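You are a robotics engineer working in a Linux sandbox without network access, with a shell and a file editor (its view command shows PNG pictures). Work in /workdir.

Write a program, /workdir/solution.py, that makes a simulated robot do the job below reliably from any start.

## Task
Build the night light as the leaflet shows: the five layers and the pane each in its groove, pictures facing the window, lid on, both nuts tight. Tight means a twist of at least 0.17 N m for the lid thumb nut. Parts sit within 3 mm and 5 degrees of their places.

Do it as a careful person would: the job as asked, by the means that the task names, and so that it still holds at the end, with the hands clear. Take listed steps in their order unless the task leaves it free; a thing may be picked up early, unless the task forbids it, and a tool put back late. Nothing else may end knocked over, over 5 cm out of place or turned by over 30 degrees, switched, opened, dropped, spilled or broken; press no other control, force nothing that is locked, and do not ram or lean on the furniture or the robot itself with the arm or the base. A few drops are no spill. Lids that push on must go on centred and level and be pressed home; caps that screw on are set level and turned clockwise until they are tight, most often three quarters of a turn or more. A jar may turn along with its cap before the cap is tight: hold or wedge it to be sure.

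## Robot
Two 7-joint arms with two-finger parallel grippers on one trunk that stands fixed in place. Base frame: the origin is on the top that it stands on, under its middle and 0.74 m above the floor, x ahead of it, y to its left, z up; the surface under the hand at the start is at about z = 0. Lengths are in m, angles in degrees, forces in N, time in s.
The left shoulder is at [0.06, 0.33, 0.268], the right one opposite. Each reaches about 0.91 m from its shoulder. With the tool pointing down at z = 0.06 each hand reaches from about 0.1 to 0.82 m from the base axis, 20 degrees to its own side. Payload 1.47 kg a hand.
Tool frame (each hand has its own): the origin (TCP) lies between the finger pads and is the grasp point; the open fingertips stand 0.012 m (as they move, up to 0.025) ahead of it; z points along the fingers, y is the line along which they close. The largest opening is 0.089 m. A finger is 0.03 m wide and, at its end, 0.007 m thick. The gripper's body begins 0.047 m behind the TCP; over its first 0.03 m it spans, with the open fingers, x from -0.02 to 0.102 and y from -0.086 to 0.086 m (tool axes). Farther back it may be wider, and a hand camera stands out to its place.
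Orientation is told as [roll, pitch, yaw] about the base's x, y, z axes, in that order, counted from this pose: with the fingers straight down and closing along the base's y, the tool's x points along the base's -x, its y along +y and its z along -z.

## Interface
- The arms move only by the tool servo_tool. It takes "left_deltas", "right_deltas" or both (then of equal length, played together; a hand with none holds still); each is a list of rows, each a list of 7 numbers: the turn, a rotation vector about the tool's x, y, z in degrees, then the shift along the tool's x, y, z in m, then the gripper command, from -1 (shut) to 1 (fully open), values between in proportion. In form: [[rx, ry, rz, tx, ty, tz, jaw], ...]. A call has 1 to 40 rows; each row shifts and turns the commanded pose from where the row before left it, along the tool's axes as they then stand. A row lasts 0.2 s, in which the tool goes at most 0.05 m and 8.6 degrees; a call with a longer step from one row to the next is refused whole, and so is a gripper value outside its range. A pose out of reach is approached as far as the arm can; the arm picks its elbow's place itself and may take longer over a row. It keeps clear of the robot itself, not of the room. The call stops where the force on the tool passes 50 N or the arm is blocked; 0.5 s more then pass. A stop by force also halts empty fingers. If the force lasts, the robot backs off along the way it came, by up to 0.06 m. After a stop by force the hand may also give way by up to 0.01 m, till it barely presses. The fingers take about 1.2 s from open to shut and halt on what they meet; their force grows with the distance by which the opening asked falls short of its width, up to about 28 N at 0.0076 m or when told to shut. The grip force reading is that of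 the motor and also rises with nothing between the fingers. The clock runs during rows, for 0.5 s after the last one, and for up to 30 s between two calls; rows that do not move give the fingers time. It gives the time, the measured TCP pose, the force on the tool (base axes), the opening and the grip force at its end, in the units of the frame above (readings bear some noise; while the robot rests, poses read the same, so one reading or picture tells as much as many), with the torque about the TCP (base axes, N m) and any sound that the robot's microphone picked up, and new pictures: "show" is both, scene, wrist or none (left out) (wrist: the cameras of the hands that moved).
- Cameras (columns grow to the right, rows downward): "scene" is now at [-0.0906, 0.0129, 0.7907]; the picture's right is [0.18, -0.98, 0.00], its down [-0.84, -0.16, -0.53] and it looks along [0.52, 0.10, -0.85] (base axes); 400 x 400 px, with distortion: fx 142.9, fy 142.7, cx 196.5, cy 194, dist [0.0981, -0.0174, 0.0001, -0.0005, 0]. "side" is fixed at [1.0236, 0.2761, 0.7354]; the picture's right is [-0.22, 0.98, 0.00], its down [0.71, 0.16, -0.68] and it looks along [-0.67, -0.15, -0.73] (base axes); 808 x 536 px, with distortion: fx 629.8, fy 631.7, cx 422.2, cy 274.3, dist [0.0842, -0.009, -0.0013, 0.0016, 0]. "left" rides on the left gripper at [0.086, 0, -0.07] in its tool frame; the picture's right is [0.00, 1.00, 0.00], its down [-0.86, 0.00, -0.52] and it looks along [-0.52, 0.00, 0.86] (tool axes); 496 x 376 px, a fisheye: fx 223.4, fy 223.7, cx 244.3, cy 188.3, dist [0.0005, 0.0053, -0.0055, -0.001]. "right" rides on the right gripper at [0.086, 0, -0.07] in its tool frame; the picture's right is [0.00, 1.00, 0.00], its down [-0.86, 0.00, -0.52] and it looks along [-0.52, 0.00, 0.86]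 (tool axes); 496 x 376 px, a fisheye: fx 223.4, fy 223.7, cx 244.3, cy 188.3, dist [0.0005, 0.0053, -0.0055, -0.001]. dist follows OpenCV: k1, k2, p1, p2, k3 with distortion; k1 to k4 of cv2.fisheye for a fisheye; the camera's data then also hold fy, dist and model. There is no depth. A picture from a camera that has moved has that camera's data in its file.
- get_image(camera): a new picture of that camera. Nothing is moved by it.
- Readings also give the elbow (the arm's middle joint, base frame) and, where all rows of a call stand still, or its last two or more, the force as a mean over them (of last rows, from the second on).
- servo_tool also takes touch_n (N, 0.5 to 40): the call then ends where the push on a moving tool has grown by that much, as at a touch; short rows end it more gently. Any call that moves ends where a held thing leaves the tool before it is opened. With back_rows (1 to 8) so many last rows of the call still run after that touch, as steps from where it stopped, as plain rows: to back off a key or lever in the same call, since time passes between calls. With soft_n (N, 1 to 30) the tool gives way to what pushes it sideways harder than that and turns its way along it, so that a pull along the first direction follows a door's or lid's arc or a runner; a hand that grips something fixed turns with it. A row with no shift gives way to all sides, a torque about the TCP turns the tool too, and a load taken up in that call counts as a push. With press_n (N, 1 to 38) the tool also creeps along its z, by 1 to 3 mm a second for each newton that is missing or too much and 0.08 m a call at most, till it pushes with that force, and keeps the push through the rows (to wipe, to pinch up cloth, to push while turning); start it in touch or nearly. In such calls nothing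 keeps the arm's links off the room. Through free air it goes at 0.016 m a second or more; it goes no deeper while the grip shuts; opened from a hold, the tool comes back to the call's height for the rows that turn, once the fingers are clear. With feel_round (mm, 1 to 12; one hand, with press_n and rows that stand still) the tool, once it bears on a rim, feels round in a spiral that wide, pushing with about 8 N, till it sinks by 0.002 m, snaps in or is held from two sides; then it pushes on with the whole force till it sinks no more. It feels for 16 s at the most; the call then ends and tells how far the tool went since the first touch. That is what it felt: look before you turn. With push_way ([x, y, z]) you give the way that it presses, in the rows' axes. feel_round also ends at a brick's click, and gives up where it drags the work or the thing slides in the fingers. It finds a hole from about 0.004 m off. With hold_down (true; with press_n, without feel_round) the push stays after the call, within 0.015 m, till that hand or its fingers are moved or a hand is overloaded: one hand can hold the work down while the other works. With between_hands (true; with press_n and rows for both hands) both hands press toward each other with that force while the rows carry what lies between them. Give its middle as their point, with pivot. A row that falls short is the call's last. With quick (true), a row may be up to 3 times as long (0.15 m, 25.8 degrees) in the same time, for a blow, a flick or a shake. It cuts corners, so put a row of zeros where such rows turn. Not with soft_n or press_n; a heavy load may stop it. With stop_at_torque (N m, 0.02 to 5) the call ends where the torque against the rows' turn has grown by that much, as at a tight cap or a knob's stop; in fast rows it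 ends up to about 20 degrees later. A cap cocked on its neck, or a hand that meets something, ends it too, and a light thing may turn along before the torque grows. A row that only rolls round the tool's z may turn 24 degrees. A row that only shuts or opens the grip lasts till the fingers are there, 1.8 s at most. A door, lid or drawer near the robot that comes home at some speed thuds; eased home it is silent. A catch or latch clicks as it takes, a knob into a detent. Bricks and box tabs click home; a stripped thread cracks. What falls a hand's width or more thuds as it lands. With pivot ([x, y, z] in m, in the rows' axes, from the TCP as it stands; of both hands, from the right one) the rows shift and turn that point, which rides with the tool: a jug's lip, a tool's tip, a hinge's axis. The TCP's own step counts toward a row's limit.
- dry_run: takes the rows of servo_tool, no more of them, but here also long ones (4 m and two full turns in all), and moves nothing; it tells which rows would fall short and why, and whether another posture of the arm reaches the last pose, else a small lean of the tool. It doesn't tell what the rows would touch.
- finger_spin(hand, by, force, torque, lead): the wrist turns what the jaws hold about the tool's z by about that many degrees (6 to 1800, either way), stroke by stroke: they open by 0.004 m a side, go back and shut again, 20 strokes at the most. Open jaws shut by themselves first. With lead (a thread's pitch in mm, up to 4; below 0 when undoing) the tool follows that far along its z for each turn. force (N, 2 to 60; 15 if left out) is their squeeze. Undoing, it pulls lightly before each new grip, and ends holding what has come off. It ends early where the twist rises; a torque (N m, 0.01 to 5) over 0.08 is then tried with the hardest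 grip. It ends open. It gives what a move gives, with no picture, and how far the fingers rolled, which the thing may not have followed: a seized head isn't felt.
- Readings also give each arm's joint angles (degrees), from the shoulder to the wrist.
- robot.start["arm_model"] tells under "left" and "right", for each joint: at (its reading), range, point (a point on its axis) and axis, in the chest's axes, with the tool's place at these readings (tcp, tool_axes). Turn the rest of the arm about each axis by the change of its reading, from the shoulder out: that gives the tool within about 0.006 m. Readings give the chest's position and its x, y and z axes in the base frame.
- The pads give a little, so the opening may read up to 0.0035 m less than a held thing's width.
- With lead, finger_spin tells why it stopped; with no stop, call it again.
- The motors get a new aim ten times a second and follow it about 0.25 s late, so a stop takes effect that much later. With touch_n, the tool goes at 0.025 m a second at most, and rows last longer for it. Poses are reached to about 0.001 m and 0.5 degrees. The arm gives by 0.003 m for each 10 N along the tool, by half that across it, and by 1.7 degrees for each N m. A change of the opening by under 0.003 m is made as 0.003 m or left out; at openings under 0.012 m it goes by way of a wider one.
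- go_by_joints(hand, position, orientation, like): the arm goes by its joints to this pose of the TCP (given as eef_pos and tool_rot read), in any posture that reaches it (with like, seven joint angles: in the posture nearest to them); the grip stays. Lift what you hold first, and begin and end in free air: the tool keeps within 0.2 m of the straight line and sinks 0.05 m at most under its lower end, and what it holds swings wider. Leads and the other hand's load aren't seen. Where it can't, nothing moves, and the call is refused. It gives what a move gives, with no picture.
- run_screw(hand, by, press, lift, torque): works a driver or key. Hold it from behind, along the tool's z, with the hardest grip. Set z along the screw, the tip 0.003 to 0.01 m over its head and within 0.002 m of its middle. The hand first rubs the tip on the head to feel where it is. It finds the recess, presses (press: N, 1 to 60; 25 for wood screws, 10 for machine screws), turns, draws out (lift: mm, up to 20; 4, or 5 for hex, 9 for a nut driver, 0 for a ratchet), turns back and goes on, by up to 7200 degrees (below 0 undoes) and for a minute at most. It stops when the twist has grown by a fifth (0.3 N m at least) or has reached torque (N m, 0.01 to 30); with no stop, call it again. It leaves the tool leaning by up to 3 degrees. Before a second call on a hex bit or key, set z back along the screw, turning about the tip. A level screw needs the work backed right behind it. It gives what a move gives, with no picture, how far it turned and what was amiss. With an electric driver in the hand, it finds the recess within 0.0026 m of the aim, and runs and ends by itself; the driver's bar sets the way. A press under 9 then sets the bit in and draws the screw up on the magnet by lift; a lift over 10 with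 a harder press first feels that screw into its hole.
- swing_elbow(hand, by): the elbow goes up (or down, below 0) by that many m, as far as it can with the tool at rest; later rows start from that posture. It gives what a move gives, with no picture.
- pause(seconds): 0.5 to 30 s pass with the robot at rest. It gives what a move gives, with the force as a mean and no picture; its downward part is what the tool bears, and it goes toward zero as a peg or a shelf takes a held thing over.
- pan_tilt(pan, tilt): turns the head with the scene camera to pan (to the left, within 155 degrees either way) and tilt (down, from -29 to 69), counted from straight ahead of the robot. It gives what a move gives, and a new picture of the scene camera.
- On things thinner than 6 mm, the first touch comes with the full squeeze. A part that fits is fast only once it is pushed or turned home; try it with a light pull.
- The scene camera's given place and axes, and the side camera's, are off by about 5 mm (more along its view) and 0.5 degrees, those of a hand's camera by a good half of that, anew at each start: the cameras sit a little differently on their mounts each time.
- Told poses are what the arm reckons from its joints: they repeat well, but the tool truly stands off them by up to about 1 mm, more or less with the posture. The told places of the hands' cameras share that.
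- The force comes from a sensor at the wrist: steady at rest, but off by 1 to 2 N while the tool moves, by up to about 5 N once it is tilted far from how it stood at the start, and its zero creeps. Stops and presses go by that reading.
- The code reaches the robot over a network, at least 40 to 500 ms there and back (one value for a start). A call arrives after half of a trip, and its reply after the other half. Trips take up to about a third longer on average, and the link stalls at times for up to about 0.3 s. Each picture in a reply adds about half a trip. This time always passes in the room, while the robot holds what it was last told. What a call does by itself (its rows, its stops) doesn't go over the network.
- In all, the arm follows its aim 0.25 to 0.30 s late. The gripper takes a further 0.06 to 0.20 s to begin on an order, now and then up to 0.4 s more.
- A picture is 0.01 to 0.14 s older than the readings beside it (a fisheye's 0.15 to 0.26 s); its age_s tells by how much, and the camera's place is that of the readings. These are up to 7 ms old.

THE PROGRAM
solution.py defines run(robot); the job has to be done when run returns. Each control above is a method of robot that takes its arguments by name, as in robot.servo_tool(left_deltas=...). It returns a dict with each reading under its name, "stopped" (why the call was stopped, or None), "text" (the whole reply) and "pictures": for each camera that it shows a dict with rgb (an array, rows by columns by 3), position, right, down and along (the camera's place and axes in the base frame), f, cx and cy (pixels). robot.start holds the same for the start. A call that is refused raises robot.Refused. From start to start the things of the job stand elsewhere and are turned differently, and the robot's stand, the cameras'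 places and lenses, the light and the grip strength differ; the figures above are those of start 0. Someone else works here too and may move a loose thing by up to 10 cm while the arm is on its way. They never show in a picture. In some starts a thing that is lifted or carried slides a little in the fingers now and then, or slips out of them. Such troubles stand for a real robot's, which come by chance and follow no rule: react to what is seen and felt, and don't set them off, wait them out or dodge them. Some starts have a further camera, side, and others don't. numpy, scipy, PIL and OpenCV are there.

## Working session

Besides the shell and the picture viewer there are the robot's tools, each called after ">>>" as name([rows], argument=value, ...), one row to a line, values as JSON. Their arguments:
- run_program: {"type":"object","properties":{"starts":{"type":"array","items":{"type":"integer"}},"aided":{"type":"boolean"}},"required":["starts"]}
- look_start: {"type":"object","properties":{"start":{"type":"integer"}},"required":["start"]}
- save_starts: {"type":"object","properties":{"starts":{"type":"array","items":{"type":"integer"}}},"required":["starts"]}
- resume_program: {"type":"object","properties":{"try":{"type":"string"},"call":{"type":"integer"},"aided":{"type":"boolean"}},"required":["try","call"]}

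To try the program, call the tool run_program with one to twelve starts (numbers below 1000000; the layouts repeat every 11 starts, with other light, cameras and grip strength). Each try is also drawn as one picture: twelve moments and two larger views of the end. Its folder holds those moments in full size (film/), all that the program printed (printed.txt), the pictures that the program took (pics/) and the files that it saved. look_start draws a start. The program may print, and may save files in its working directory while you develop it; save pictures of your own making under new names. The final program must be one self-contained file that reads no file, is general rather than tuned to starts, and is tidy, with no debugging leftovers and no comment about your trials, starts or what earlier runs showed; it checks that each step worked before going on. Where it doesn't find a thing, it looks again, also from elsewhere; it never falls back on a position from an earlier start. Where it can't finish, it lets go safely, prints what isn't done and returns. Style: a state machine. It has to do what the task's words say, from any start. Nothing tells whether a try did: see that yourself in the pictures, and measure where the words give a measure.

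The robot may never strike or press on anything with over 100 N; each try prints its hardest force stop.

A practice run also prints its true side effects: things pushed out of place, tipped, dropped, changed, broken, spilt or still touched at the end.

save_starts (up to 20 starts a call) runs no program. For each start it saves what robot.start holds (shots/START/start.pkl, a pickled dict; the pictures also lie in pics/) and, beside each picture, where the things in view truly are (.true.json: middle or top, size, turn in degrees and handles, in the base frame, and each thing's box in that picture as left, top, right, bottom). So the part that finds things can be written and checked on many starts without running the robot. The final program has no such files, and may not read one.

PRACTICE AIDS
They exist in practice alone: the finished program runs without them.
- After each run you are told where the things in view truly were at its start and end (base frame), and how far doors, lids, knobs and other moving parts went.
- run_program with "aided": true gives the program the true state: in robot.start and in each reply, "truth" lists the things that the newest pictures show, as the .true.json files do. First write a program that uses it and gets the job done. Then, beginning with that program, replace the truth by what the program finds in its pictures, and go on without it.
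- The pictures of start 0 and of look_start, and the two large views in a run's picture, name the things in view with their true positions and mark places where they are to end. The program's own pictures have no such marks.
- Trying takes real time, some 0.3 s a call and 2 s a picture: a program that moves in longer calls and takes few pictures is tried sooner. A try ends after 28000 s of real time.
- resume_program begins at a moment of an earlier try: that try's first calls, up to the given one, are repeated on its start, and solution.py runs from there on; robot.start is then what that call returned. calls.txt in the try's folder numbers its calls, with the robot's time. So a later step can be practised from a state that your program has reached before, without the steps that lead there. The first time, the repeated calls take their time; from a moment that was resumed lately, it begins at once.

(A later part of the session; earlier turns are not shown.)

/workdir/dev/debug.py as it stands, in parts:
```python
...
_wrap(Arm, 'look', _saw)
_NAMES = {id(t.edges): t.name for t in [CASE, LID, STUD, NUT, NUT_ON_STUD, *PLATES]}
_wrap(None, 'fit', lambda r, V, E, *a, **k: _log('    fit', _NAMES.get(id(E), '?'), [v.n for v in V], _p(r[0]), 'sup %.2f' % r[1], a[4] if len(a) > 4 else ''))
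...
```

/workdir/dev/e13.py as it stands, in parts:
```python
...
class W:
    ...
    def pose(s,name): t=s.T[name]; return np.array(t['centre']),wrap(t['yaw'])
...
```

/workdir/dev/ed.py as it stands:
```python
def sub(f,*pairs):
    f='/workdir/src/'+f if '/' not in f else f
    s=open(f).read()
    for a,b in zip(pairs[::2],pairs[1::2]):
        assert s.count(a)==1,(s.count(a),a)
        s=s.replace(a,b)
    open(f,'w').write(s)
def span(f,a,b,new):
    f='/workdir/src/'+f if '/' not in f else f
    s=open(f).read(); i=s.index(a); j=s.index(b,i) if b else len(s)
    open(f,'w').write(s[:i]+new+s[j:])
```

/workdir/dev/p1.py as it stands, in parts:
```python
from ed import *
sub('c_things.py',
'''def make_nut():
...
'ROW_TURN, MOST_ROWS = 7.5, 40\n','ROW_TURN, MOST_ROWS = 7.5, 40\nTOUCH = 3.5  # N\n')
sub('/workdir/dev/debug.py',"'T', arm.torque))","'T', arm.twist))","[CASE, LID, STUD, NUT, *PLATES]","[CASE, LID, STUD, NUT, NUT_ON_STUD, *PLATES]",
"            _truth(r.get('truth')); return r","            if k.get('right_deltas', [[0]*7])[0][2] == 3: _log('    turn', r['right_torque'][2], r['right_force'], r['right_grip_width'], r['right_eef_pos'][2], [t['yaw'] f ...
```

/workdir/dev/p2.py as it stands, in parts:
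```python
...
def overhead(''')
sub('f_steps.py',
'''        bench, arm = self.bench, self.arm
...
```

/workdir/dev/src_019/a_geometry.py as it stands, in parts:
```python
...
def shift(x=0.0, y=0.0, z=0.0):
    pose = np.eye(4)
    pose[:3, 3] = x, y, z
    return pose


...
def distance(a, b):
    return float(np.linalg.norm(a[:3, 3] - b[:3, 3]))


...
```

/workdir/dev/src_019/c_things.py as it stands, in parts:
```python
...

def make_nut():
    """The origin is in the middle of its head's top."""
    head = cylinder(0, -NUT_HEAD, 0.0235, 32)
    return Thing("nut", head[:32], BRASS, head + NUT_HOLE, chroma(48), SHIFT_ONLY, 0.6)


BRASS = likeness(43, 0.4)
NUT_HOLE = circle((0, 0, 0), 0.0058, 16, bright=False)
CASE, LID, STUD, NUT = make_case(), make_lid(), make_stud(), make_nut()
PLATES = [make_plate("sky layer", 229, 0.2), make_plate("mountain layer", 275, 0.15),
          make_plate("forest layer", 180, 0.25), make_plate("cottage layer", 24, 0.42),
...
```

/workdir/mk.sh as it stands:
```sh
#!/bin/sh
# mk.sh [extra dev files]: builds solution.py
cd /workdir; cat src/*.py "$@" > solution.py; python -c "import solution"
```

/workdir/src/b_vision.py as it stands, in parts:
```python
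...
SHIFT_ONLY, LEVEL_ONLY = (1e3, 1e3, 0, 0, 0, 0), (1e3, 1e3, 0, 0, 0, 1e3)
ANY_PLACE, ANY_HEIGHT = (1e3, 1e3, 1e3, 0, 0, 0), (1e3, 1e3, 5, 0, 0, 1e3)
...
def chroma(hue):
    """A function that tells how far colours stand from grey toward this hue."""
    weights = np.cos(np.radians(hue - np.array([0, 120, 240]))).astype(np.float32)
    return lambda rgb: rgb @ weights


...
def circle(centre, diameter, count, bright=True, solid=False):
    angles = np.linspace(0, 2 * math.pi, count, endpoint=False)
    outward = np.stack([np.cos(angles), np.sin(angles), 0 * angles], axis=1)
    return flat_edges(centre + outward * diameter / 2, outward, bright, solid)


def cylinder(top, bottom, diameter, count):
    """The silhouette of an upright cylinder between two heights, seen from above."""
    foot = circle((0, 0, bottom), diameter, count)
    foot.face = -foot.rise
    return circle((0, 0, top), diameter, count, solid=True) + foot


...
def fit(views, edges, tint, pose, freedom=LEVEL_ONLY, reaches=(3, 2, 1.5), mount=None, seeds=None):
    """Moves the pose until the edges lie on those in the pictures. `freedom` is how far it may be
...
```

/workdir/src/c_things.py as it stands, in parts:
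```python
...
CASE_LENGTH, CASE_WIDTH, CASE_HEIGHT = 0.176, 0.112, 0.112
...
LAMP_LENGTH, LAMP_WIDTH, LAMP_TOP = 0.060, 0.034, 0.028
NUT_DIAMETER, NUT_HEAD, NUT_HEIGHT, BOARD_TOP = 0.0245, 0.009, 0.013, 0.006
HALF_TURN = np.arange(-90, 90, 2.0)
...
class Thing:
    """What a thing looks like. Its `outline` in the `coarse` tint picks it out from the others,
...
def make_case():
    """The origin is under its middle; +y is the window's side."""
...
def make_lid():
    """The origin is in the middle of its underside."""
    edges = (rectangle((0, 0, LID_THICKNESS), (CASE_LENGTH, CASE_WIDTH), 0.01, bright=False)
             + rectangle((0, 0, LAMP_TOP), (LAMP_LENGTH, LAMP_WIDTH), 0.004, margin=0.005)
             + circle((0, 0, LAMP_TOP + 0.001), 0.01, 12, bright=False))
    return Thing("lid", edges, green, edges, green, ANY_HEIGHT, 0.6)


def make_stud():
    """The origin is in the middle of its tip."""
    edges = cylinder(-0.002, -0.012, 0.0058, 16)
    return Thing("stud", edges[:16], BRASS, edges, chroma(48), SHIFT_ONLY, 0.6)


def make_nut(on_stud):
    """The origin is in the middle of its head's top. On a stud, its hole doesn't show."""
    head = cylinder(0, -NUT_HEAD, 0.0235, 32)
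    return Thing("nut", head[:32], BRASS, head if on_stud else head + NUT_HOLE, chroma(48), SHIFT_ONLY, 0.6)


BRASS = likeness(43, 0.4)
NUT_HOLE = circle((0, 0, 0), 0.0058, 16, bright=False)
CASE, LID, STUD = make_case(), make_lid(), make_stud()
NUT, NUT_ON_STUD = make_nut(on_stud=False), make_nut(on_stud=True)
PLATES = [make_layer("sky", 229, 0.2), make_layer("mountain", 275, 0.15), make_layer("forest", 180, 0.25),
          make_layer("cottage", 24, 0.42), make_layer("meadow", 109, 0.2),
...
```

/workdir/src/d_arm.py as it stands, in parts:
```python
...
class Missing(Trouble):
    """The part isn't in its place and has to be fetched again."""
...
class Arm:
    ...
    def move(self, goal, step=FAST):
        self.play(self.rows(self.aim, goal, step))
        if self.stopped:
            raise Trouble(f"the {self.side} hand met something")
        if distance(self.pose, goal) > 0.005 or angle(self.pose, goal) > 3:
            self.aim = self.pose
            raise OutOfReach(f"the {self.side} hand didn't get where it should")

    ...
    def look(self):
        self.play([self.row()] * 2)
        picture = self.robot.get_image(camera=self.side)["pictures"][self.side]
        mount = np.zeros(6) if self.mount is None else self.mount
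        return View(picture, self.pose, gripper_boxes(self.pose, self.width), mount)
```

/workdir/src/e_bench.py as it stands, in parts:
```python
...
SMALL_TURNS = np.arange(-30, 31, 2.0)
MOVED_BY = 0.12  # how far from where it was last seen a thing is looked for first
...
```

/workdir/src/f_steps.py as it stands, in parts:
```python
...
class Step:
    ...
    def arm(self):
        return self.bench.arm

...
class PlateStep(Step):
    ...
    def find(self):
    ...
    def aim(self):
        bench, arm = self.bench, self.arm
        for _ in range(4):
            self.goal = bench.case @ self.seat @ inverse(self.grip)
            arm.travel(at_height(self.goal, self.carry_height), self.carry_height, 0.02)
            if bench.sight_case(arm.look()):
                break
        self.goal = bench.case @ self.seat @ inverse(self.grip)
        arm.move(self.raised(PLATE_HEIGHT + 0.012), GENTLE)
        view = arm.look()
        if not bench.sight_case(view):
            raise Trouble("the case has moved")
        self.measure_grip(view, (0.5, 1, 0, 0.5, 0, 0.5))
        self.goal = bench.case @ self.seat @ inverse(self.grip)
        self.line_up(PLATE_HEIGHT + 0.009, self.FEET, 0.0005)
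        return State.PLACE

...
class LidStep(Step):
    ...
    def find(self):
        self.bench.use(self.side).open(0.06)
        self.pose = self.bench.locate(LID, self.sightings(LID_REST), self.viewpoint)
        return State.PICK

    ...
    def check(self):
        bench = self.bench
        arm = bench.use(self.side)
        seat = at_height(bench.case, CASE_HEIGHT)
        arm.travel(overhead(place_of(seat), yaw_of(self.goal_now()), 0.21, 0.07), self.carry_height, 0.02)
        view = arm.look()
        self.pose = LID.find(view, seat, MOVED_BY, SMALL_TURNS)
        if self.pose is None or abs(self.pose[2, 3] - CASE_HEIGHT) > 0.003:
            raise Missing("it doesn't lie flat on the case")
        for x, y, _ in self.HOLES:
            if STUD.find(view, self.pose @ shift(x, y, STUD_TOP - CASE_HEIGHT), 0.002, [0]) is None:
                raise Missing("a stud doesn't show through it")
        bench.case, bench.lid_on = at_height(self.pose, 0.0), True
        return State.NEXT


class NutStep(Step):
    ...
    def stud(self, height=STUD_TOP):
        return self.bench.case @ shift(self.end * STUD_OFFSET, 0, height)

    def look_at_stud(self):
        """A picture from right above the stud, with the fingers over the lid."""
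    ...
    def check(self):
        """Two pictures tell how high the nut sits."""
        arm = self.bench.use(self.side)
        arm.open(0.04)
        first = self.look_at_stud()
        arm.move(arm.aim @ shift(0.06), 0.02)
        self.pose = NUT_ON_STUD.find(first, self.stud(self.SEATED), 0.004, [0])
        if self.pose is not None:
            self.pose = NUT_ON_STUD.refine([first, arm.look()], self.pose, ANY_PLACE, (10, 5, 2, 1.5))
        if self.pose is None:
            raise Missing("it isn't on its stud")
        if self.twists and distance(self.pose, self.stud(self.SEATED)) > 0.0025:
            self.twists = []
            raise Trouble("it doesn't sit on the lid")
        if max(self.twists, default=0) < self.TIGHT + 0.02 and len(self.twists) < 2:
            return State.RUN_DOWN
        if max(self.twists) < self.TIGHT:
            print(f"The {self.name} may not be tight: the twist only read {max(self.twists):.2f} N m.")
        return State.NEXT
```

```bash
cd /workdir/dev && cat > p3.py <<'E'
from ed import *
span('c_things.py','def make_nut(on_stud):','BRASS = ','''def make_nut():
    """The origin is in the middle of its head's top."""
    head = cylinder(0, -NUT_HEAD, NUT_DIAMETER, 32)
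    return Thing("nut", head[:32], BRASS, head, chroma(48), SHIFT_ONLY, 0.7)


''')
sub('c_things.py','CASE, LID, STUD = make_case(), make_lid(), make_stud()\nNUT, NUT_ON_STUD = make_nut(on_stud=False), make_nut(on_stud=True)\n',
'CASE, LID, STUD, NUT = make_case(), make_lid(), make_stud(), make_nut()\n',
'0.0245, 0.009, 0.013, 0.006','0.024, 0.0085, 0.013, 0.006','NUT_HOLE = circle((0, 0, 0), 0.0058,','NUT_HOLE = circle((0, 0, 0), 0.0062,')
span('f_steps.py','''        first = self.look_at_stud()
        arm.move(''','        if self.twists and distance','''        above = self.look_at_stud()
        seen = NUT.find(above, self.stud(self.SEATED), 0.004, [0])
        if seen is None:
            raise Missing("it isn't on its stud")
        arm.move(arm.aim @ shift(0.06), 0.02)
        self.pose, _ = fit([above, arm.look()], NUT.edges, NUT.fine, seen, ANY_PLACE, (10, 5, 2, 1.5))
''')
sub('/workdir/dev/debug.py',"NUT_ON_STUD, ","")
E
python p3.py; cd ..; grep -n "lid PLACE" -A42 runs/025_start10/log.txt | grep -v "layer\|pane" | cut -c1-150 | head -70; grep -B8 "isn't where it was" runs/025_start{1,10}/log.txt | cut -c1-170
```

```text
306: 386.5 #263 lid PLACE
307- 389.6 #264     stop [0.4318, 0.1756, 0.1445] [0.0, 0.3, -178.1] F [0.1, 0.2, -0.8] [0.02, -0.11, 0.0] w 0.034 J7 55.4 stopped in row 12 (right ha
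308- 389.6 #264       TRUTH lamp lid (0.431, 0.176, 0.126) 2.0 0
309- 390.8 #265     stop [0.4317, 0.1761, 0.1449] [0.5, 0.3, -178.0] F [0.2, -0.3, 0.3] [0.02, 0.08, 0.0] w 0.034 J7 55.6 stopped in row 2 (right hand
310- 390.8 #265     felt False [431.7 176.1 144.9] y-178.0 r[0.3 0.5] goal z 138.5
311- 392.1 #266     jaws 0.05 0.0504 T -0.01
312- 392.1 #266 lid CHECK
313- 395.6 #270   look 46 right [415.6 173.6 210.1] y-178.0 r[-0.1  0. ]
314- 395.6 #270     fit lid [46] [431.7 176.  111.6] y1.8 r[0. 0.] sup 0.98 
315- 395.6 #270     fit stud [46] [352.4 173.  131.6] y1.8 r[0. 0.] sup 0.56 
316- 395.6 #270 TROUBLE a stud doesn't show through it -> FIND
317- 395.6 #270 lid FIND
318- 397.9 #271     jaws 0.06 0.0604 T -0.01
319- 404.9 #276   look 47 right [488.5 176.8 212.2] y2.0 r[0.1 0.1]
320- 404.9 #276     fit lid [47] [431.9 176.  111.7] y1.8 r[0. 0.] sup 0.88 
321- 404.9 #277 lid PICK
322- 408.6 #280   look 48 right [432.2 174.5 185. ] y2.0 r[0.1 0.1]
323- 408.6 #280     fit lid [48] [431.3 175.5 111.7] y1.8 r[0. 0.] sup 0.94 
324- 411.6 #281     felt True [431.8 173.8 146.3] y2.0 r[0.1 0.1] goal z 144.7
325- 413.3 #282       TRUTH lamp lid (0.431, 0.174, 0.126) 2.0 0
326- 413.3 #282     jaws 0.0 0.034 T -0.03
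327- 413.3 #282     grip [ 0.21  0.   34.54] [0. 0. 0.]
328- 415.2 #283       TRUTH lamp lid (0.431, 0.174, 0.181) 2.0 0
329- 415.2 #283 lid AIM
330- 421.0 #284       TRUTH lamp lid (0.397, 0.172, 0.221) -178.0 0
331- 422.1 #286   look 49 right [396.7 171.8 241. ] y-177.9 r[ 0.1 -0.1]
332- 422.1 #286     fit case [49] [431.8 174.8  -0.2] y1.7 r[0. 0.] sup 1.00 
333- 424.5 #287       TRUTH lamp lid (0.432, 0.174, 0.168) -178.0 0
334- 425.6 #288       TRUTH lamp lid (0.432, 0.174, 0.167) -178.0 0
335- 425.6 #289   look 50 right [431.8 173.3 187.4] y-177.9 r[ 0.1 -0.1]
336- 425.6 #289     fit lid [50] [432.3 173.2 153.5] y-178.0 r[ 0.2 -0.2] sup 0.93 
337- 425.6 #289     grip [ 0.47  0.17 33.94] [-0.1  -0.3  -0.08]
338- 427.4 #290       TRUTH lamp lid (0.432, 0.174, 0.155) -178.0 0
339- 429.1 #291       TRUTH lamp lid (0.431, 0.175, 0.154) -178.0 1
340- 430.8 #292     settled [-0.2 -0.1 -0.2 -0.1] [430.8 175.  174.1] y-178.2 r[0.5 0.3]
341: 430.8 #292 lid PLACE
342- 434.0 #293     stop [0.4316, 0.1751, 0.1463] [0.0, 0.2, -178.1] F [0.4, 0.0, 0.1] [0.03, 0.05, -0.03] w 0.034 J7 55.7 stopped in row 12 (right ha
343- 434.0 #293       TRUTH lamp lid (0.432, 0.176, 0.126) -178.0 0
344- 435.4 #294     stop [0.4316, 0.1751, 0.1463] [0.0, 0.2, -178.1] F [0.2, -0.1, 0.2] [-0.02, 0.0, 0.05] w 0.034 J7 55.7 stopped in row 3 (right han
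345- 435.4 #294     felt False [431.6 175.1 146.3] y-178.1 r[0.2 0. ] goal z 139.9
346- 436.7 #295     jaws 0.05 0.0504 T -0.01
347- 436.7 #295 lid CHECK
348- 440.2 #299   look 51 right [416.  174.9 210.2] y-178.2 r[0.1 0.1]
349- 440.2 #299     fit lid [51] [431.9 175.4 111.9] y1.7 r[0. 0.] sup 0.97 
350- 440.2 #299     fit stud [51] [351.9 172.5 131.9] y1.7 r[0. 0.] sup 0.56 
351- 440.2 #299 TROUBLE a stud doesn't show through it -> FIND
352- 440.2 #299 lid FIND
353- 442.4 #300     jaws 0.06 0.0604 T -0.01
354- 449.4 #305   look 52 right [487.6 176.6 212.8] y1.5 r[-0.1  0.1]
355- 449.4 #305     fit lid [52] [432.3 175.2 111.6] y1.7 r[0. 0.] sup 0.89 
356- 449.4 #306 lid PICK
357- 453.1 #309   look 53 right [432.5 175.1 184.8] y1.5 r[-0.1  0.1]
358- 453.1 #309     fit lid [53] [432.  175.3 111.7] y1.7 r[0. 0.] sup 0.92 
359- 455.9 #310     felt True [432.  174.8 144.6] y1.5 r[-0.1  0. ] goal z 144.7
360- 457.4 #311       TRUTH lamp lid (0.432, 0.175, 0.126) -178.0 0
361- 457.4 #311     jaws 0.0 0.034 T -0.02
362- 457.4 #311     grip [-0.17  0.   33.21] [0. 0. 0.]
363- 459.3 #312       TRUTH lamp lid (0.432, 0.175, 0.182) -178.0 0
364- 459.3 #312 lid AIM
365- 464.9 #313       TRUTH lamp lid (0.397, 0.174, 0.222) 2.0 0
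366- 466.1 #315   look 54 right [396.9 173.4 240.9] y-178.2 r[0.  0.1]
367- 466.1 #315     fit case [54] [431.6 174.5   0. ] y1.7 r[0. 0.] sup 1.00 
368- 468.5 #316       TRUTH lamp lid (0.432, 0.174, 0.168) 2.0 0
369- 469.6 #318   look 55 right [431.8 174.3 186.7] y-178.2 r[0.  0.1]
370- 469.6 #318     fit lid [55] [432.1 174.4 153.8] y-178.3 r[ 0.4 -0.1] sup 0.94 
371- 469.6 #318     grip [ 0.26 -0.11 32.87] [-0.25 -0.37 -0.1 ]
372- 471.4 #319       TRUTH lamp lid (0.431, 0.175, 0.155) 2.0 1
373- 473.2 #320       TRUTH lamp lid (0.432, 0.174, 0.155) 2.0 1
374- 474.9 #321       TRUTH lamp lid (0.431, 0.175, 0.154) 2.0 0
375- 476.6 #322       TRUTH lamp lid (0.431, 0.175, 0.154) 2.0 1
runs/025_start1/log.txt- 583.4 #366     jaws 0.05 0.0501 T 0.01
runs/025_start1/log.txt- 586.9 #372   look 59 right [267.7 209.1 179.8] y-0.1 r[-0.1 -0.3]
runs/025_start1/log.txt- 586.9 #372     fit nut [59] [181.2 208.1  19.2] y-0.0 r[0. 0.] sup 1.00 
runs/025_start1/log.txt- 586.9 #373 first nut PICK
runs/025_start1/log.txt- 589.5 #375       TRUTH nut (0.182, 0.207, 0.013) 0
runs/025_start1/log.txt- 590.5 #376       TRUTH nut (0.201, 0.14, 0.013) 0
runs/025_start1/log.txt- 590.5 #377   look 60 right [182.  208.5  68.1] y-0.1 r[-0.1 -0.2]
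runs/025_start1/log.txt- 590.5 #377     fit nut [59, 60] [181.1 208.1  17.7] y-0.0 r[0. 0.] sup 0.00 
runs/025_start1/log.txt: 590.5 #377 TROUBLE it isn't where it was -> FIND
--
runs/025_start10/log.txt- 499.1 #337     fit nut [57] [247.6 179.7  19. ] y-0.0 r[0. 0.] sup 1.00 
runs/025_start10/log.txt- 501.8 #342   look 58 right [333.7 178.4 178.8] y-0.0 r[ 0.  -0.2]
runs/025_start10/log.txt- 501.8 #342     fit nut [58] [247.7 179.9  19. ] y-0.0 r[0. 0.] sup 1.00 
runs/025_start10/log.txt- 501.8 #343 first nut PICK
runs/025_start10/log.txt- 505.0 #345       TRUTH nut (0.205, 0.146, 0.013) 0
runs/025_start10/log.txt- 506.2 #346       TRUTH nut (0.2, 0.141, 0.013) 0
runs/025_start10/log.txt- 506.2 #347   look 59 right [248.5 177.9  65.7] y-0.0 r[ 0.  -0.2]
runs/025_start10/log.txt- 506.2 #347     fit nut [58, 59] [247.7 179.9  19.9] y-0.0 r[0. 0.] sup 0.00 
runs/025_start10/log.txt: 506.2 #347 TROUBLE it isn't where it was -> FIND
```

```bash
cd /workdir/dev && cat > p4.py <<'E'
from ed import *
span('f_steps.py','''        view = arm.look()
        self.pose = LID.find(view, seat''','''        bench.case, bench.lid_on =''','''        self.pose = LID.find(arm.look(), seat, MOVED_BY, SMALL_TURNS)
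        if self.pose is None or abs(self.pose[2, 3] - CASE_HEIGHT) > 0.003 or distance(self.pose, seat) > 0.006:
            raise Missing("it doesn't lie flat on the case")
''')
sub('f_steps.py','< self.TIGHT + 0.02 and len(self.twists) < 2:','< self.TIGHT + 0.02 and len(self.twists) < 3:')
E
python p4.py; cd ..; ./mk.sh dev/debug.py
```

```text
(no output)
```

>>> run_program(starts=[31,32,33,34,35,36,37,38], aided=true)

```text
start 31: the program ran to its end; ended at 815 s after 475 calls; force stops 0; side effects: none; picture: runs/026_start31/film.png
truly, at the start (base frame, m): night light case middle [0.451, 0.111, 0.066], turned 155.0 degrees; sky layer middle [0.67, 0.134, 0.054], turned -180.0 degrees; mountain layer middle [0.67, 0.02, 0.054], turned -180.0 degrees; forest layer middle [0.67, 0.21, 0.054], turned -180.0 degrees; cottage layer middle [0.67, 0.058, 0.054], turned -180.0 degrees; meadow layer middle [0.67, 0.172, 0.054], turned -180.0 degrees; night light pane middle [0.67, 0.096, 0.054], turned -180.0 degrees; lamp lid middle [0.183, 0.108, 0.03], turned 173.0 degrees; lid thumb nut middle [0.237, 0.212, 0.013], turned 83.0 degrees; lid thumb nut middle [0.158, 0.222, 0.013], turned 83.0 degrees; night light leaflet middle [0.307, -0.126, 0.133], turned 178.0 degrees; lamp lid board middle [0.189, 0.152, 0.008], turned 173.0 degrees; layer rack middle [0.67, 0.115, 0.008], turned -180.0 degrees
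truly, at the end (base frame, m): night light case middle [0.451, 0.111, 0.066], turned 155.0 degrees; sky layer middle [0.436, 0.077, 0.062], turned 155.0 degrees; mountain layer middle [0.441, 0.091, 0.062], turned 155.0 degrees; forest layer middle [0.447, 0.104, 0.062], turned 155.0 degrees; cottage layer middle [0.454, 0.118, 0.062], turned 155.0 degrees; meadow layer middle [0.459, 0.132, 0.062], turned 155.0 degrees; night light pane middle [0.465, 0.145, 0.062], turned 155.0 degrees; lamp lid middle [0.45, 0.111, 0.126], turned -25.0 degrees; lid thumb nut middle [0.524, 0.077, 0.127], turned -140.0 degrees; lid thumb nut middle [0.377, 0.145, 0.127], turned 41.0 degrees; night light leaflet middle [0.307, -0.126, 0.133], turned 178.0 degrees
first nut, FIND: the right hand finds no nut within its reach
second nut, FIND: the right hand finds no nut within its reach
second nut, FIND: the left hand finds no nut within its reach
second nut, PICK: it isn't where it was

start 32: the program ran to its end; ended at 773 s after 408 calls; force stops 0; side effects: none; picture: runs/026_start32/film.png
truly, at the start (base frame, m): night light case middle [0.432, 0.175, 0.066], turned -179.0 degrees; sky layer middle [0.67, 0.134, 0.054], turned 180.0 degrees; mountain layer middle [0.67, 0.02, 0.054], turned -180.0 degrees; forest layer middle [0.67, 0.21, 0.054], turned 180.0 degrees; cottage layer middle [0.67, 0.058, 0.054], turned 180.0 degrees; meadow layer middle [0.67, 0.172, 0.054], turned 180.0 degrees; night light pane middle [0.67, 0.096, 0.054], turned 180.0 degrees; lamp lid middle [0.185, 0.081, 0.03], turned 168.0 degrees; lid thumb nut middle [0.248, 0.18, 0.013], turned 78.0 degrees; lid thumb nut middle [0.169, 0.197, 0.013], turned 78.0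 degrees; night light leaflet middle [0.495, -0.138, 0.133], turned 173.0 degrees; lamp lid board middle [0.195, 0.125, 0.008], turned 168.0 degrees; layer rack middle [0.67, 0.115, 0.008], turned 180.0 degrees
truly, at the end (base frame, m): night light case middle [0.434, 0.173, 0.066], turned 179.0 degrees; sky layer middle [0.434, 0.135, 0.062], turned 179.0 degrees; mountain layer middle [0.433, 0.151, 0.062], turned 179.0 degrees; forest layer middle [0.435, 0.166, 0.062], turned 179.0 degrees; cottage layer middle [0.434, 0.18, 0.062], turned 179.0 degrees; meadow layer middle [0.434, 0.195, 0.062], turned 179.0 degrees; night light pane middle [0.435, 0.211, 0.062], turned 179.0 degrees; lamp lid middle [0.434, 0.174, 0.126], turned -1.0 degrees; lid thumb nut middle [0.353, 0.175, 0.127], turned 54.0 degrees; lid thumb nut middle [0.515, 0.172, 0.127], turned -129.0 degrees; night light leaflet middle [0.495, -0.138, 0.133], turned 173.0 degrees
lid, FIND: the case doesn't show from all sides

start 33: the program ran to its end; ended at 1031 s after 558 calls; force stops 0; side effects: none; picture: runs/026_start33/film.png
truly, at the start (base frame, m): night light case middle [0.457, 0.146, 0.066], turned 177.0 degrees; sky layer middle [0.67, 0.134, 0.054], turned -180.0 degrees; mountain layer middle [0.67, 0.02, 0.054], turned -180.0 degrees; forest layer middle [0.67, 0.21, 0.054], turned -180.0 degrees; cottage layer middle [0.67, 0.058, 0.054], turned -180.0 degrees; meadow layer middle [0.67, 0.172, 0.054], turned -180.0 degrees; night light pane middle [0.67, 0.096, 0.054], turned -180.0 degrees; lamp lid middle [0.184, 0.079, 0.03], turned 168.0 degrees; lid thumb nut middle [0.246, 0.178, 0.013], turned 78.0 degrees; lid thumb nut middle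 [0.168, 0.195, 0.013], turned 78.0 degrees; night light leaflet middle [0.458, -0.155, 0.133], turned 172.0 degrees; lamp lid board middle [0.193, 0.123, 0.008], turned 168.0 degrees; layer rack middle [0.67, 0.115, 0.008], turned -180.0 degrees
truly, at the end (base frame, m): night light case middle [0.46, 0.149, 0.066], turned 178.0 degrees; sky layer middle [0.458, 0.111, 0.062], turned 178.0 degrees; mountain layer middle [0.46, 0.127, 0.062], turned 178.0 degrees; forest layer middle [0.459, 0.142, 0.062], turned 178.0 degrees; cottage layer middle [0.461, 0.157, 0.062], turned 178.0 degrees; meadow layer middle [0.461, 0.171, 0.062], turned 178.0 degrees; night light pane middle [0.461, 0.186, 0.062], turned 178.0 degrees; lamp lid middle [0.46, 0.149, 0.126], turned -2.0 degrees; lid thumb nut middle [0.541, 0.146, 0.127], turned -118.0 degrees; lid thumb nut middle [0.379, 0.152, 0.127], turned 61.0 degrees; night light leaflet middle [0.458, -0.155, 0.133], turned 172.0 degrees
lid, FIND: the case doesn't show from all sides
lid, PICK: it slipped out of the fingers
first nut, FIND: the right hand finds no nut within its reach
first nut, FIND: the left hand finds no nut within its reach
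first nut, FIND: the right hand finds no nut within its reach
first nut, FIND: the right hand didn't get where it should
first nut, FIND: the right hand finds no nut within its reach
second nut, PICK: it isn't where it was
second nut, PICK: it isn't where it was

start 34: the program ran to its end; ended at 851 s after 421 calls; force stops 0; side effects: none; picture: runs/026_start34/film.png
truly, at the start (base frame, m): night light case middle [0.439, 0.173, 0.066], turned -179.0 degrees; sky layer middle [0.665, 0.138, 0.054], turned -179.0 degrees; mountain layer middle [0.667, 0.024, 0.054], turned -179.0 degrees; forest layer middle [0.664, 0.214, 0.054], turned -179.0 degrees; cottage layer middle [0.666, 0.062, 0.054], turned -179.0 degrees; meadow layer middle [0.664, 0.176, 0.054], turned -179.0 degrees; night light pane middle [0.666, 0.1, 0.054], turned -179.0 degrees; lamp lid middle [0.222, 0.099, 0.03], turned -179.0 degrees; lid thumb nut middle [0.261, 0.209, 0.013], turned 91.0 degrees; lid thumb nut middle [0.181, 0.208, 0.013], turned 91.0 degrees; night light leaflet middle [0.32, -0.144, 0.133], turned 171.0 degrees; lamp lid board middle [0.221, 0.144, 0.008], turned -179.0 degrees
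truly, at the end (base frame, m): night light case middle [0.439, 0.17, 0.066], turned 178.0 degrees; sky layer middle [0.439, 0.133, 0.062], turned 178.0 degrees; mountain layer middle [0.438, 0.148, 0.062], turned 178.0 degrees; forest layer middle [0.439, 0.162, 0.062], turned 178.0 degrees; cottage layer middle [0.44, 0.178, 0.062], turned 179.0 degrees; meadow layer middle [0.44, 0.193, 0.062], turned 178.0 degrees; night light pane middle [0.44, 0.207, 0.062], turned 178.0 degrees; lamp lid middle [0.438, 0.17, 0.126], turned -2.0 degrees; lid thumb nut middle [0.52, 0.168, 0.127], turned -108.0 degrees; lid thumb nut middle [0.358, 0.173, 0.127], turned 80.0 degrees; night light leaflet middle [0.32, -0.144, 0.133], turned 171.0 degrees

start 35: the program ran to its end; ended at 764 s after 398 calls; force stops 0; side effects: none; picture: runs/026_start35/film.png
truly, at the start (base frame, m): night light case middle [0.456, 0.124, 0.066], turned 165.0 degrees; sky layer middle [0.67, 0.134, 0.054], turned -180.0 degrees; mountain layer middle [0.67, 0.02, 0.054], turned -180.0 degrees; forest layer middle [0.67, 0.21, 0.054], turned -180.0 degrees; cottage layer middle [0.67, 0.058, 0.054], turned -180.0 degrees; meadow layer middle [0.67, 0.172, 0.054], turned -180.0 degrees; night light pane middle [0.67, 0.096, 0.054], turned -180.0 degrees; lamp lid middle [0.166, 0.101, 0.03], turned 169.0 degrees; lid thumb nut middle [0.226, 0.201, 0.013], turned 79.0 degrees; lid thumb nut middle [0.148, 0.217, 0.013], turned 79.0 degrees; night light leaflet middle [0.355, -0.159, 0.133], turned 167.0 degrees; lamp lid board middle [0.175, 0.145, 0.008], turned 169.0 degrees; layer rack middle [0.67, 0.115, 0.008], turned -180.0 degrees
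truly, at the end (base frame, m): night light case middle [0.457, 0.121, 0.066], turned 163.0 degrees; sky layer middle [0.446, 0.084, 0.062], turned 163.0 degrees; mountain layer middle [0.45, 0.099, 0.062], turned 163.0 degrees; forest layer middle [0.454, 0.114, 0.062], turned 163.0 degrees; cottage layer middle [0.459, 0.128, 0.062], turned 163.0 degrees; meadow layer middle [0.463, 0.143, 0.062], turned 163.0 degrees; night light pane middle [0.468, 0.157, 0.062], turned 163.0 degrees; lamp lid middle [0.458, 0.121, 0.126], turned -17.0 degrees; lid thumb nut middle [0.38, 0.144, 0.127], turned 43.0 degrees; lid thumb nut middle [0.535, 0.097, 0.127], turned -143.0 degrees; night light leaflet middle [0.355, -0.159, 0.133], turned 167.0 degrees
forest layer, PICK: it slipped out of the fingers
second nut, PICK: it isn't where it was

start 36: the program ran to its end; ended at 810 s after 422 calls; force stops 0; side effects: none; picture: runs/026_start36/film.png
truly, at the start (base frame, m): night light case middle [0.462, 0.128, 0.066], turned -162.0 degrees; sky layer middle [0.67, 0.137, 0.054], turned -179.0 degrees; mountain layer middle [0.672, 0.023, 0.054], turned -179.0 degrees; forest layer middle [0.669, 0.213, 0.054], turned -179.0 degrees; cottage layer middle [0.671, 0.061, 0.054], turned -179.0 degrees; meadow layer middle [0.669, 0.175, 0.054], turned -179.0 degrees; night light pane middle [0.671, 0.099, 0.054], turned -179.0 degrees; lamp lid middle [0.24, 0.124, 0.03], turned -174.0 degrees; lid thumb nut middle [0.268, 0.237, 0.013], turned 96.0 degrees; lid thumb nut middle [0.189, 0.229, 0.013], turned 96.0 degrees; night light leaflet middle [0.422, -0.156, 0.133], turned -175.0 degrees; lamp lid board middle [0.236, 0.169, 0.008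], turned -174.0 degrees; layer rack middle [0.67, 0.118, 0.008], turned -179.0 degrees
truly, at the end (base frame, m): night light case middle [0.462, 0.128, 0.066], turned -163.0 degrees; sky layer middle [0.473, 0.093, 0.062], turned -163.0 degrees; mountain layer middle [0.469, 0.107, 0.062], turned -163.0 degrees; forest layer middle [0.464, 0.122, 0.062], turned -163.0 degrees; cottage layer middle [0.459, 0.135, 0.062], turned -163.0 degrees; meadow layer middle [0.456, 0.15, 0.062], turned -163.0 degrees; night light pane middle [0.45, 0.164, 0.062], turned -163.0 degrees; lamp lid middle [0.461, 0.128, 0.126], turned 17.0 degrees; lid thumb nut middle [0.539, 0.152, 0.127], turned -79.0 degrees; lid thumb nut middle [0.384, 0.105, 0.127], turned 100.0 degrees; night light leaflet middle [0.422, -0.156, 0.133], turned -175.0 degrees
second nut, PICK: it isn't where it was

start 37: the simulator could not run this start; take another

start 38: the program ran to its end; ended at 792 s after 398 calls; force stops 0; side effects: none; picture: runs/026_start38/film.png
truly, at the start (base frame, m): night light case middle [0.449, 0.146, 0.066], turned -167.0 degrees; sky layer middle [0.67, 0.134, 0.054], turned -180.0 degrees; mountain layer middle [0.67, 0.02, 0.054], turned -180.0 degrees; forest layer middle [0.67, 0.21, 0.054], turned -180.0 degrees; cottage layer middle [0.67, 0.058, 0.054], turned -180.0 degrees; meadow layer middle [0.67, 0.172, 0.054], turned -180.0 degrees; night light pane middle [0.67, 0.096, 0.054], turned -180.0 degrees; lamp lid middle [0.18, 0.068, 0.03], turned 171.0 degrees; lid thumb nut middle [0.236, 0.17, 0.013], turned 81.0 degrees; lid thumb nut middle [0.157, 0.182, 0.013], turned 81.0 degrees; night light leaflet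 middle [0.495, -0.162, 0.133], turned 171.0 degrees; lamp lid board middle [0.187, 0.112, 0.008], turned 171.0 degrees; layer rack middle [0.67, 0.115, 0.008], turned -180.0 degrees
truly, at the end (base frame, m): night light case middle [0.449, 0.146, 0.066], turned -167.0 degrees; sky layer middle [0.457, 0.109, 0.062], turned -167.0 degrees; mountain layer middle [0.453, 0.124, 0.062], turned -167.0 degrees; forest layer middle [0.45, 0.139, 0.062], turned -167.0 degrees; cottage layer middle [0.446, 0.153, 0.062], turned -168.0 degrees; meadow layer middle [0.444, 0.168, 0.062], turned -167.0 degrees; night light pane middle [0.44, 0.183, 0.062], turned -167.0 degrees; lamp lid middle [0.449, 0.146, 0.126], turned 13.0 degrees; lid thumb nut middle [0.37, 0.129, 0.127], turned 81.0 degrees; lid thumb nut middle [0.528, 0.164, 0.127], turned -100.0 degrees; night light leaflet middle [0.495, -0.162, 0.133], turned 171.0 degrees
second nut, PICK: it isn't where it was
```

```bash
cd /workdir && for s in 31 33; do echo "== $s"; awk "/first nut FIND/{f=1} f{print; if(++n>=50) exit}" runs/026_start$s/log.txt | grep -v "jaws" | cut -c7-130; done; for s in 32 33; do echo "== $s"; grep -B16 "from all sides" runs/026_start$s/log.txt | cut -c7-130; done
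```

```text
== 31
 #259 first nut FIND
 #260     fit nut [42] [157.2 221.1  19. ] y-0.0 r[0. 0.] sup 0.53 
 #260     fit nut [1] [154.9 219.2  19. ] y-0.0 r[0. 0.] sup 0.69 
 #264   look 47 right [419.1 150.3 339.2] y-89.9 r[0.2 0.2]
 #264     fit nut [47] [154.7 221.5  19. ] y-0.0 r[0. 0.] sup 0.53 
 #269   look 48 right [299.2 150.1 298.7] y-179.8 r[0.4 0. ]
 #269     fit nut [48] [154.3 222.1  19. ] y-0.0 r[0. 0.] sup 0.44 
 #274   look 49 right [299.5 120.2 239.1] y-44.8 r[0.  0.1]
 #274     fit nut [49] [237.1 210.4  19. ] y-0.0 r[0. 0.] sup 0.69 
 #274 TROUBLE the right hand finds no nut within its reach -> FIND
 #274 first nut FIND
 #278     fit nut [42] [157.2 221.1  19. ] y-0.0 r[0. 0.] sup 0.53 
 #278     fit nut [47] [154.7 221.5  19. ] y-0.0 r[0. 0.] sup 0.53 
 #278     fit nut [48] [154.3 222.1  19. ] y-0.0 r[0. 0.] sup 0.44 
 #278     fit nut [49] [237.1 210.4  19. ] y-0.0 r[0. 0.] sup 0.69 
 #282   look 50 left [419.  150.2 340.9] y89.9 r[0. 0.]
 #282     fit nut [50] [235.4 212.1  19. ] y-0.0 r[0. 0.] sup 0.78 
 #287   look 51 left [319.9 211.8 181.6] y0.1 r[ 0.2 -0.2]
 #287     fit nut [51] [236.5 211.1  19. ] y-0.0 r[0. 0.] sup 1.00 
 #288 first nut PICK
 #292   look 52 left [234.3 211.8  69.7] y0.1 r[ 0.1 -0.3]
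 #292     fit nut [51, 52] [236.6 211.3  18.9] y-0.0 r[0. 0.] sup 1.00 
 #295     settled [-0.3 -0.1] [236.5 211.2  47.6] y0.2 r[ 0.4 -0.1]
 #296     felt True [236.6 211.   32.1] y0.2 r[-0.1  0. ] goal z 32.4
 #297       TRUTH nut (0.237, 0.211, 0.013) 0
 #297     grip [ 0.11  0.   13.33] [0. 0. 0.]
 #298       TRUTH nut (0.237, 0.212, 0.053) 0
 #299 first nut AIM
 #302   look 53 left [446.1 112.2 184.4] y154.7 r[ 0.  -0.1]
 #302     fit lid [53] [450.5 110.6 111.4] y-25.0 r[0. 0.] sup 0.93 
 #302     fit stud [53] [524.4  76.6 132. ] y-25.0 r[0. 0.] sup 1.00 
 #302     fit ? [53] [446.2 112.2 171.8] y154.7 r[ 0.  -0.1] sup 1.00 
 #307     settled [ 0.2 -0. ] [524.5  76.5 162.7] y154.7 r[-0.1 -0.1]
 #307 first nut PLACE
 #308     stop [0.5249, 0.0769, 0.1502] [0.0, 0.0, 154.7] F [0.4, 0.2, 0.7] [-0.06, 0.03, 0.01] w 0.0248 J7 -12.9 stopped in
 #308       TRUTH nut (0.525, 0.077, 0.13) 0
 #309     stop [0.5249, 0.0769, 0.1502] [0.0, 0.0, 154.7] F [0.9, 0.2, 0.9] [-0.06, 0.02, 0.02] w 0.0248 J7 -12.8 stopped in
 #309     felt False [524.9  76.9 150.2] y154.7 r[0. 0.] goal z 145.6
 #310 first nut RUN_DOWN
 #311     felt True [523.8  76.9 150.3] y154.7 r[0. 0.] goal z 150.5
 #312     stop [0.526, 0.0772, 0.149] [0.9, 0.7, 154.7] F [0.1, 0.6, 0.3] [-0.1, 0.02, -0.01] w 0.0375 J7 1.7 fingers rolled
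 #312       yaws [('case', 155.0), (' nut', 56.0)]
 #312       TRUTH night light case (0.452, 0.111, 0.066) 155.0 0
 #312       TRUTH nut (0.525, 0.077, 0.128) 0
 #313     stop [0.5255, 0.0774, 0.1461] [0.4, 1.0, 156.0] F [0.1, 0.5, 0.4] [-0.07, 0.02, 0.0] w 0.0372 J7 5.5 fingers rolle
 #313       yaws [('case', 155.0), (' nut', -137.0)]
== 33
 #320 first nut FIND
 #321     fit nut [51] [247.9 178.3  19. ] y-0.0 r[0. 0.] sup 0.53 
 #321     fit nut [1] [245.5 179.8  19. ] y-0.0 r[0. 0.] sup 0.56 
 #325   look 56 right [419.2 150.8 339.9] y-90.0 r[-0.1  0.3]
 #325     fit nut [56] [242.9 175.9  19. ] y-0.0 r[0. 0.] sup 0.59 
 #330   look 57 right [299.7 150.4 299.1] y-179.9 r[0.3 0.3]
 #330     fit nut [57] [243.9 178.8  19. ] y-0.0 r[0. 0.] sup 0.62 
 #335   look 58 right [299.3 119.9 240.4] y-45.0 r[-0.3  0.3]
 #335     fit nut [58] [166.9 194.8  19. ] y-0.0 r[0. 0.] sup 0.62 
 #335 TROUBLE the right hand finds no nut within its reach -> FIND
 #335 first nut FIND
 #339     fit nut [51] [247.9 178.3  19. ] y-0.0 r[0. 0.] sup 0.53 
 #339     fit nut [56] [242.9 175.9  19. ] y-0.0 r[0. 0.] sup 0.59 
 #339     fit nut [57] [243.9 178.8  19. ] y-0.0 r[0. 0.] sup 0.62 
 #339     fit nut [58] [166.9 194.8  19. ] y-0.0 r[0. 0.] sup 0.62 
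 #343   look 59 left [419.  149.8 339.7] y90.0 r[0.2 0.1]
 #343     fit nut [59] [243.9 179.7  19. ] y-0.0 r[0. 0.] sup 0.59 
 #347   look 60 left [599.2 129.9 258.7] y179.9 r[-0.3 -0.1]
 #347     fit nut [60] [620.5 120.9  19. ] y-0.0 r[0. 0.] sup 0.16 
 #351   look 61 left [299.2 149.6 299.4] y179.9 r[-0.2 -0.1]
 #351     fit nut [61] [165.9 196.5  19. ] y-0.0 r[0. 0.] sup 0.59 
 #355   look 62 left [448.3 279.3 258. ] y0.1 r[0.3 0. ]
 #355     fit nut [62] [253.3 183.3  19. ] y-0.0 r[0. 0.] sup 0.00 
 #359   look 63 left [298.5 120.3 238.9] y45.0 r[0.3 0.2]
 #359     fit nut [63] [167.  197.8  19. ] y-0.0 r[0. 0.] sup 0.53 
 #359 TROUBLE the left hand finds no nut within its reach -> FIND
 #359 first nut FIND
 #363     fit nut [51] [247.9 178.3  19. ] y-0.0 r[0. 0.] sup 0.53 
 #363     fit nut [59] [243.9 179.7  19. ] y-0.0 r[0. 0.] sup 0.59 
 #363     fit nut [60] [620.5 120.9  19. ] y-0.0 r[0. 0.] sup 0.16 
 #363     fit nut [61] [165.9 196.5  19. ] y-0.0 r[0. 0.] sup 0.59 
 #363     fit nut [62] [253.3 183.3  19. ] y-0.0 r[0. 0.] sup 0.00 
 #363     fit nut [63] [167.  197.8  19. ] y-0.0 r[0. 0.] sup 0.53 
 #367   look 64 right [419.  150.4 340.6] y-89.9 r[-0.4  0.3]
 #367     fit nut [64] [242.9 176.4  19. ] y-0.0 r[0. 0.] sup 0.56 
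 #372   look 65 right [299.4 150.4 301. ] y-179.9 r[0.3 0.2]
 #372     fit nut [65] [165.7 195.6  19. ] y-0.0 r[0. 0.] sup 0.69 
 #377   look 66 right [299.7 120.5 241. ] y-44.9 r[-0.2  0.1]
 #377     fit nut [66] [168.6 194.7  19. ] y-0.0 r[0. 0.] sup 0.66 
 #377 TROUBLE the right hand finds no nut within its reach -> FIND
 #377 first nut FIND
 #379 TROUBLE the right hand didn't get where it should -> FIND
 #379 first nut FIND
 #382     fit nut [51] [247.9 178.3  19. ] y-0.0 r[0. 0.] sup 0.53 
 #382     fit nut [64] [242.9 176.4  19. ] y-0.0 r[0. 0.] sup 0.56 
 #382     fit nut [65] [165.7 195.6  19. ] y-0.0 r[0. 0.] sup 0.69 
== 32
 #222     jaws 0.0887 0.0887 T 0.01
 #226   look 36 right [385.3 174.5 219.7] y-179.9 r[-0.2 -0.2]
 #226     fit case [36] [433.  175.5 -10.1] y1.2 r[0. 0.] sup 0.96 
 #230   look 37 right [396.2 245.6 219.5] y-179.8 r[0.1 0. ]
 #234   look 38 right [396.1 105.3 219.9] y-179.8 r[0.1 0. ]
 #238   look 39 right [401.8 114.9 279.1] y-135.0 r[0.2 0.1]
 #242   look 40 right [382.4  89.3 219.2] y-89.7 r[ 0.  -0.1]
 #246   look 41 right [482.5  89.3 219.6] y-89.7 r[ 0.  -0.1]
 #250   look 42 right [478.  175.4 219.8] y-0.2 r[ 0.  -0.1]
 #250     fit case [36] [433.  175.5 -10.1] y1.2 r[0. 0.] sup 0.96 
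 #250     fit case [37] [431.2 180.4  -2. ] y1.0 r[0. 0.] sup 0.40 
 #250     fit case [38] [432.8 176.1 -10.1] y1.2 r[0. 0.] sup 0.98 
 #250     fit case [39] [432.6 176.2  -9.9] y1.2 r[0. 0.] sup 0.96 
 #250     fit case [40] [432.7 175.1  -9.7] y1.2 r[0. 0.] sup 0.94 
 #250     fit case [41] [432.2 175.3  -9.4] y1.2 r[0. 0.] sup 0.96 
 #250     fit case [42] [432.7 174.8 -10.5] y1.1 r[0. 0.] sup 0.94 
 #250 TROUBLE the case doesn't show from all sides -> FIND
== 33
 #215     jaws 0.0887 0.0888 T -0.01
 #219   look 35 right [411.4 145.8 219.1] y-179.9 r[-0.2  0. ]
 #219     fit case [35] [455.1 147.5  -7.3] y-2.6 r[0. 0.] sup 0.90 
 #223   look 36 right [419.2 217.3 218.7] y-179.9 r[-0.2  0. ]
 #227   look 37 right [418.9  77.  219.3] y-180.0 r[-0.3 -0. ]
 #231   look 38 right [424.3  86.5 279.1] y-135.1 r[ 0.  -0.1]
 #235   look 39 right [405.7  60.8 219.2] y-90.2 r[-0.1 -0.2]
 #239   look 40 right [505.3  60.9 218.9] y-90.1 r[-0.1 -0.2]
 #243   look 41 right [500.7 147.2 219.4] y-0.1 r[ 0.  -0.2]
 #243     fit case [35] [455.1 147.5  -7.3] y-2.6 r[0. 0.] sup 0.90 
 #243     fit case [36] [463.7 155.3   4.5] y-2.6 r[0. 0.] sup 0.32 
 #243     fit case [37] [454.7 147.9  -7.8] y-2.6 r[0. 0.] sup 0.90 
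 #243     fit case [38] [454.4 145.8  -7.9] y-2.6 r[0. 0.] sup 0.88 
 #243     fit case [39] [455.7 144.1  -7.7] y-2.5 r[0. 0.] sup 0.92 
 #243     fit case [40] [455.9 143.8  -7.3] y-2.6 r[0. 0.] sup 0.89 
 #243     fit case [41] [459.1 144.7  -7.9] y-2.6 r[0. 0.] sup 0.96 
 #243 TROUBLE the case doesn't show from all sides -> FIND
```

```bash
cd /workdir && sed -n '374,383p' runs/026_start33/calls.txt | cut -c1-260; grep -h "fit nut \[[0-9]*\] " runs/026_start*/log.txt | awk '{print $NF}' | sort | uniq -c | tr '\n' ' '; echo; grep -h "fit nut \[[0-9]*, " runs/026_start*/log.txt | cut -c14-100 | awk '{print $7,$8,$NF}' | tr '\n' ';'; echo; grep -h "0.0 #\|RIGHT\|fit case \[[0-9]*, " runs/026_start*/log.txt | grep "fit case" | sed 's/.*sup//' 
```

```text
374 573.2 s dry_run
375 577.6 s servo_tool
376 578.8 s servo_tool
377 579.1 s get_image
378 581.7 s servo_tool
379 586.0 s servo_tool
380 587.0 s servo_tool
381 591.2 s servo_tool
382 593.2 s servo_tool
383 594.5 s dry_run
      6 0.00       4 0.16       3 0.19       1 0.25       2 0.41       2 0.42       4 0.44       1 0.47      13 0.53      10 0.56       2 0.58       9 0.59      11 0.62       9 0.66       8 0.69       1 0.72       5 0.75       2 0.78       4 0.81       2 0.84       3 0.88       7 0.91       6 0.94       6 0.97      32 1.00 
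18.9] y-0.0 1.00;133.7] y-24.9 0.78;18.7] y-0.0 0.66;18.6] y-0.0 0.81;133.4] y-24.8 0.62;19.6] y-0.0 1.00;133.1] y-0.7 0.59;19.8] y-0.0 1.00;134. ] 0.75;19.5] y-0.0 0.94;133.8] y-2.0 0.75;18.9] y-0.0 0.66;18.8] y-0.0 0.69;18.6] y-0.0 0.75;133.3] y-1.9 0.69;19.6] y-0.0 0.88;133.4] y-1.2 0.75;133.8] y-1.7 0.75;19.3] y-0.0 0.97;132.9] y-1.8 0.88;18.9] y-0.0 1.00;133.9] y-17.4 0.72;15.2] y-0.0 0.00;18.8] y-0.0 1.00;132.9] y-17.4 0.69;19.9] y-0.0 0.97;133.8] y17.6 0.78;13.9] y-0.0 0.00;20.1] y-0.0 0.94;133.2] y16.6 0.78;18.6] y-0.0 0.75;133.4] y13.2 0.75;19. ] 0.66;18.7] y-0.0 0.81;133.6] y12.9 0.72;
 0.83 [ 1.29 -0.1  -0.87 -0.49 -0.47  0.05]
 0.82 [ 0.75  1.46 -1.42 -0.11  0.18  0.3 ]
 0.87 [1.36 1.88 5.95 0.09 0.32 0.06]
 0.93 [-0.27  3.49 -9.09 -0.48  0.23 -0.11]
 0.81 [-0.68  2.85 -1.5   0.11  0.3  -0.38]
 0.91 
 0.85 [ 1.24  0.41 -8.14 -0.42  0.03  0.12]
 0.74 [ 3.64  0.75 -5.66 -0.02 -0.08  0.04]
 0.90 [ 0.83  0.06 -3.61 -0.12  0.05  0.02]
 0.83 
 0.95 
 0.80 
 0.87 
 0.88 
 0.83 
 0.93 
 0.73 [ 3.25  1.25 -2.37  0.2  -0.16  0.29]
 0.85 [ 2.64  1.   -8.23 -0.28  0.05 -0.03]
 0.79 [ 2.12  1.57 -0.65  0.13  0.2  -0.03]
 0.88 [ 0.24  0.31  3.73 -0.09  0.05  0.24]
 0.88 [ 0.12 -0.02 -1.18 -0.54 -0.28  0.06]
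 0.86 [-2.52 -0.09 -5.94  0.1   0.26 -0.21]
```

```bash
cd /workdir && for s in 31 32 33 34 35 36 38; do echo "== $s"; grep "turn \|TIGHTEN\|nut PLACE\|felt False.*goal z 14" runs/026_start$s/log.txt | awk '/TIGHTEN/{printf "\n  T:"} /PLACE/{printf "\n P:"} /felt/{printf " %s",$7} / turn /{printf " %s",$4}'; echo; done; grep -h "felt False.*goal z 1[45]\|stop.*0\.15[5-9]" runs/026_start*/log.txt | wc -l;  grep -h "stop.*0\.15[5-9]\]" runs/026_start*/log.txt | cut -c1-100
```

```text
== 31

 P: 150.2]
  T:
 P: 149.8]
  T: 0.28 0.31 0.29
== 32

 P: 150.8]
  T: 0.22 0.2 0.24 0.28
 P: 157.6] 150.6]
  T: 0.19 0.26 0.27
== 33

 P: 150.1]
  T:
 P: 149.2]
  T: 0.03 -0.05 0.04 0.14 0.1 0.16 0.24 0.26
== 34

 P: 151.2]
  T: 0.1 0.14 0.19 0.16 0.11 0.09 0.08 0.02 -0.03
  T: 0.34 0.29 0.32
 P: 150.5]
  T: 0.04 0.15 0.18 0.23 0.14 0.15 0.07 0.08 0.01
== 35

 P: 149.3]
  T: 0.17 0.18 0.21 0.26
 P: 149.4]
  T: 0.19 0.19 0.23 0.26
== 36

 P: 151.2]
  T: 0.04 0.0 -0.06 0.11 0.12 0.1 0.2 0.17 0.23
 P: 151.5]
  T: 0.01 -0.07 -0.07 0.09 0.15 0.15 0.2 0.24 0.28
== 38

 P: 149.7]
  T: 0.15 0.19 0.19 0.21 0.27
 P: 149.6]
  T: 0.12 0.19 0.19 0.25
17
```

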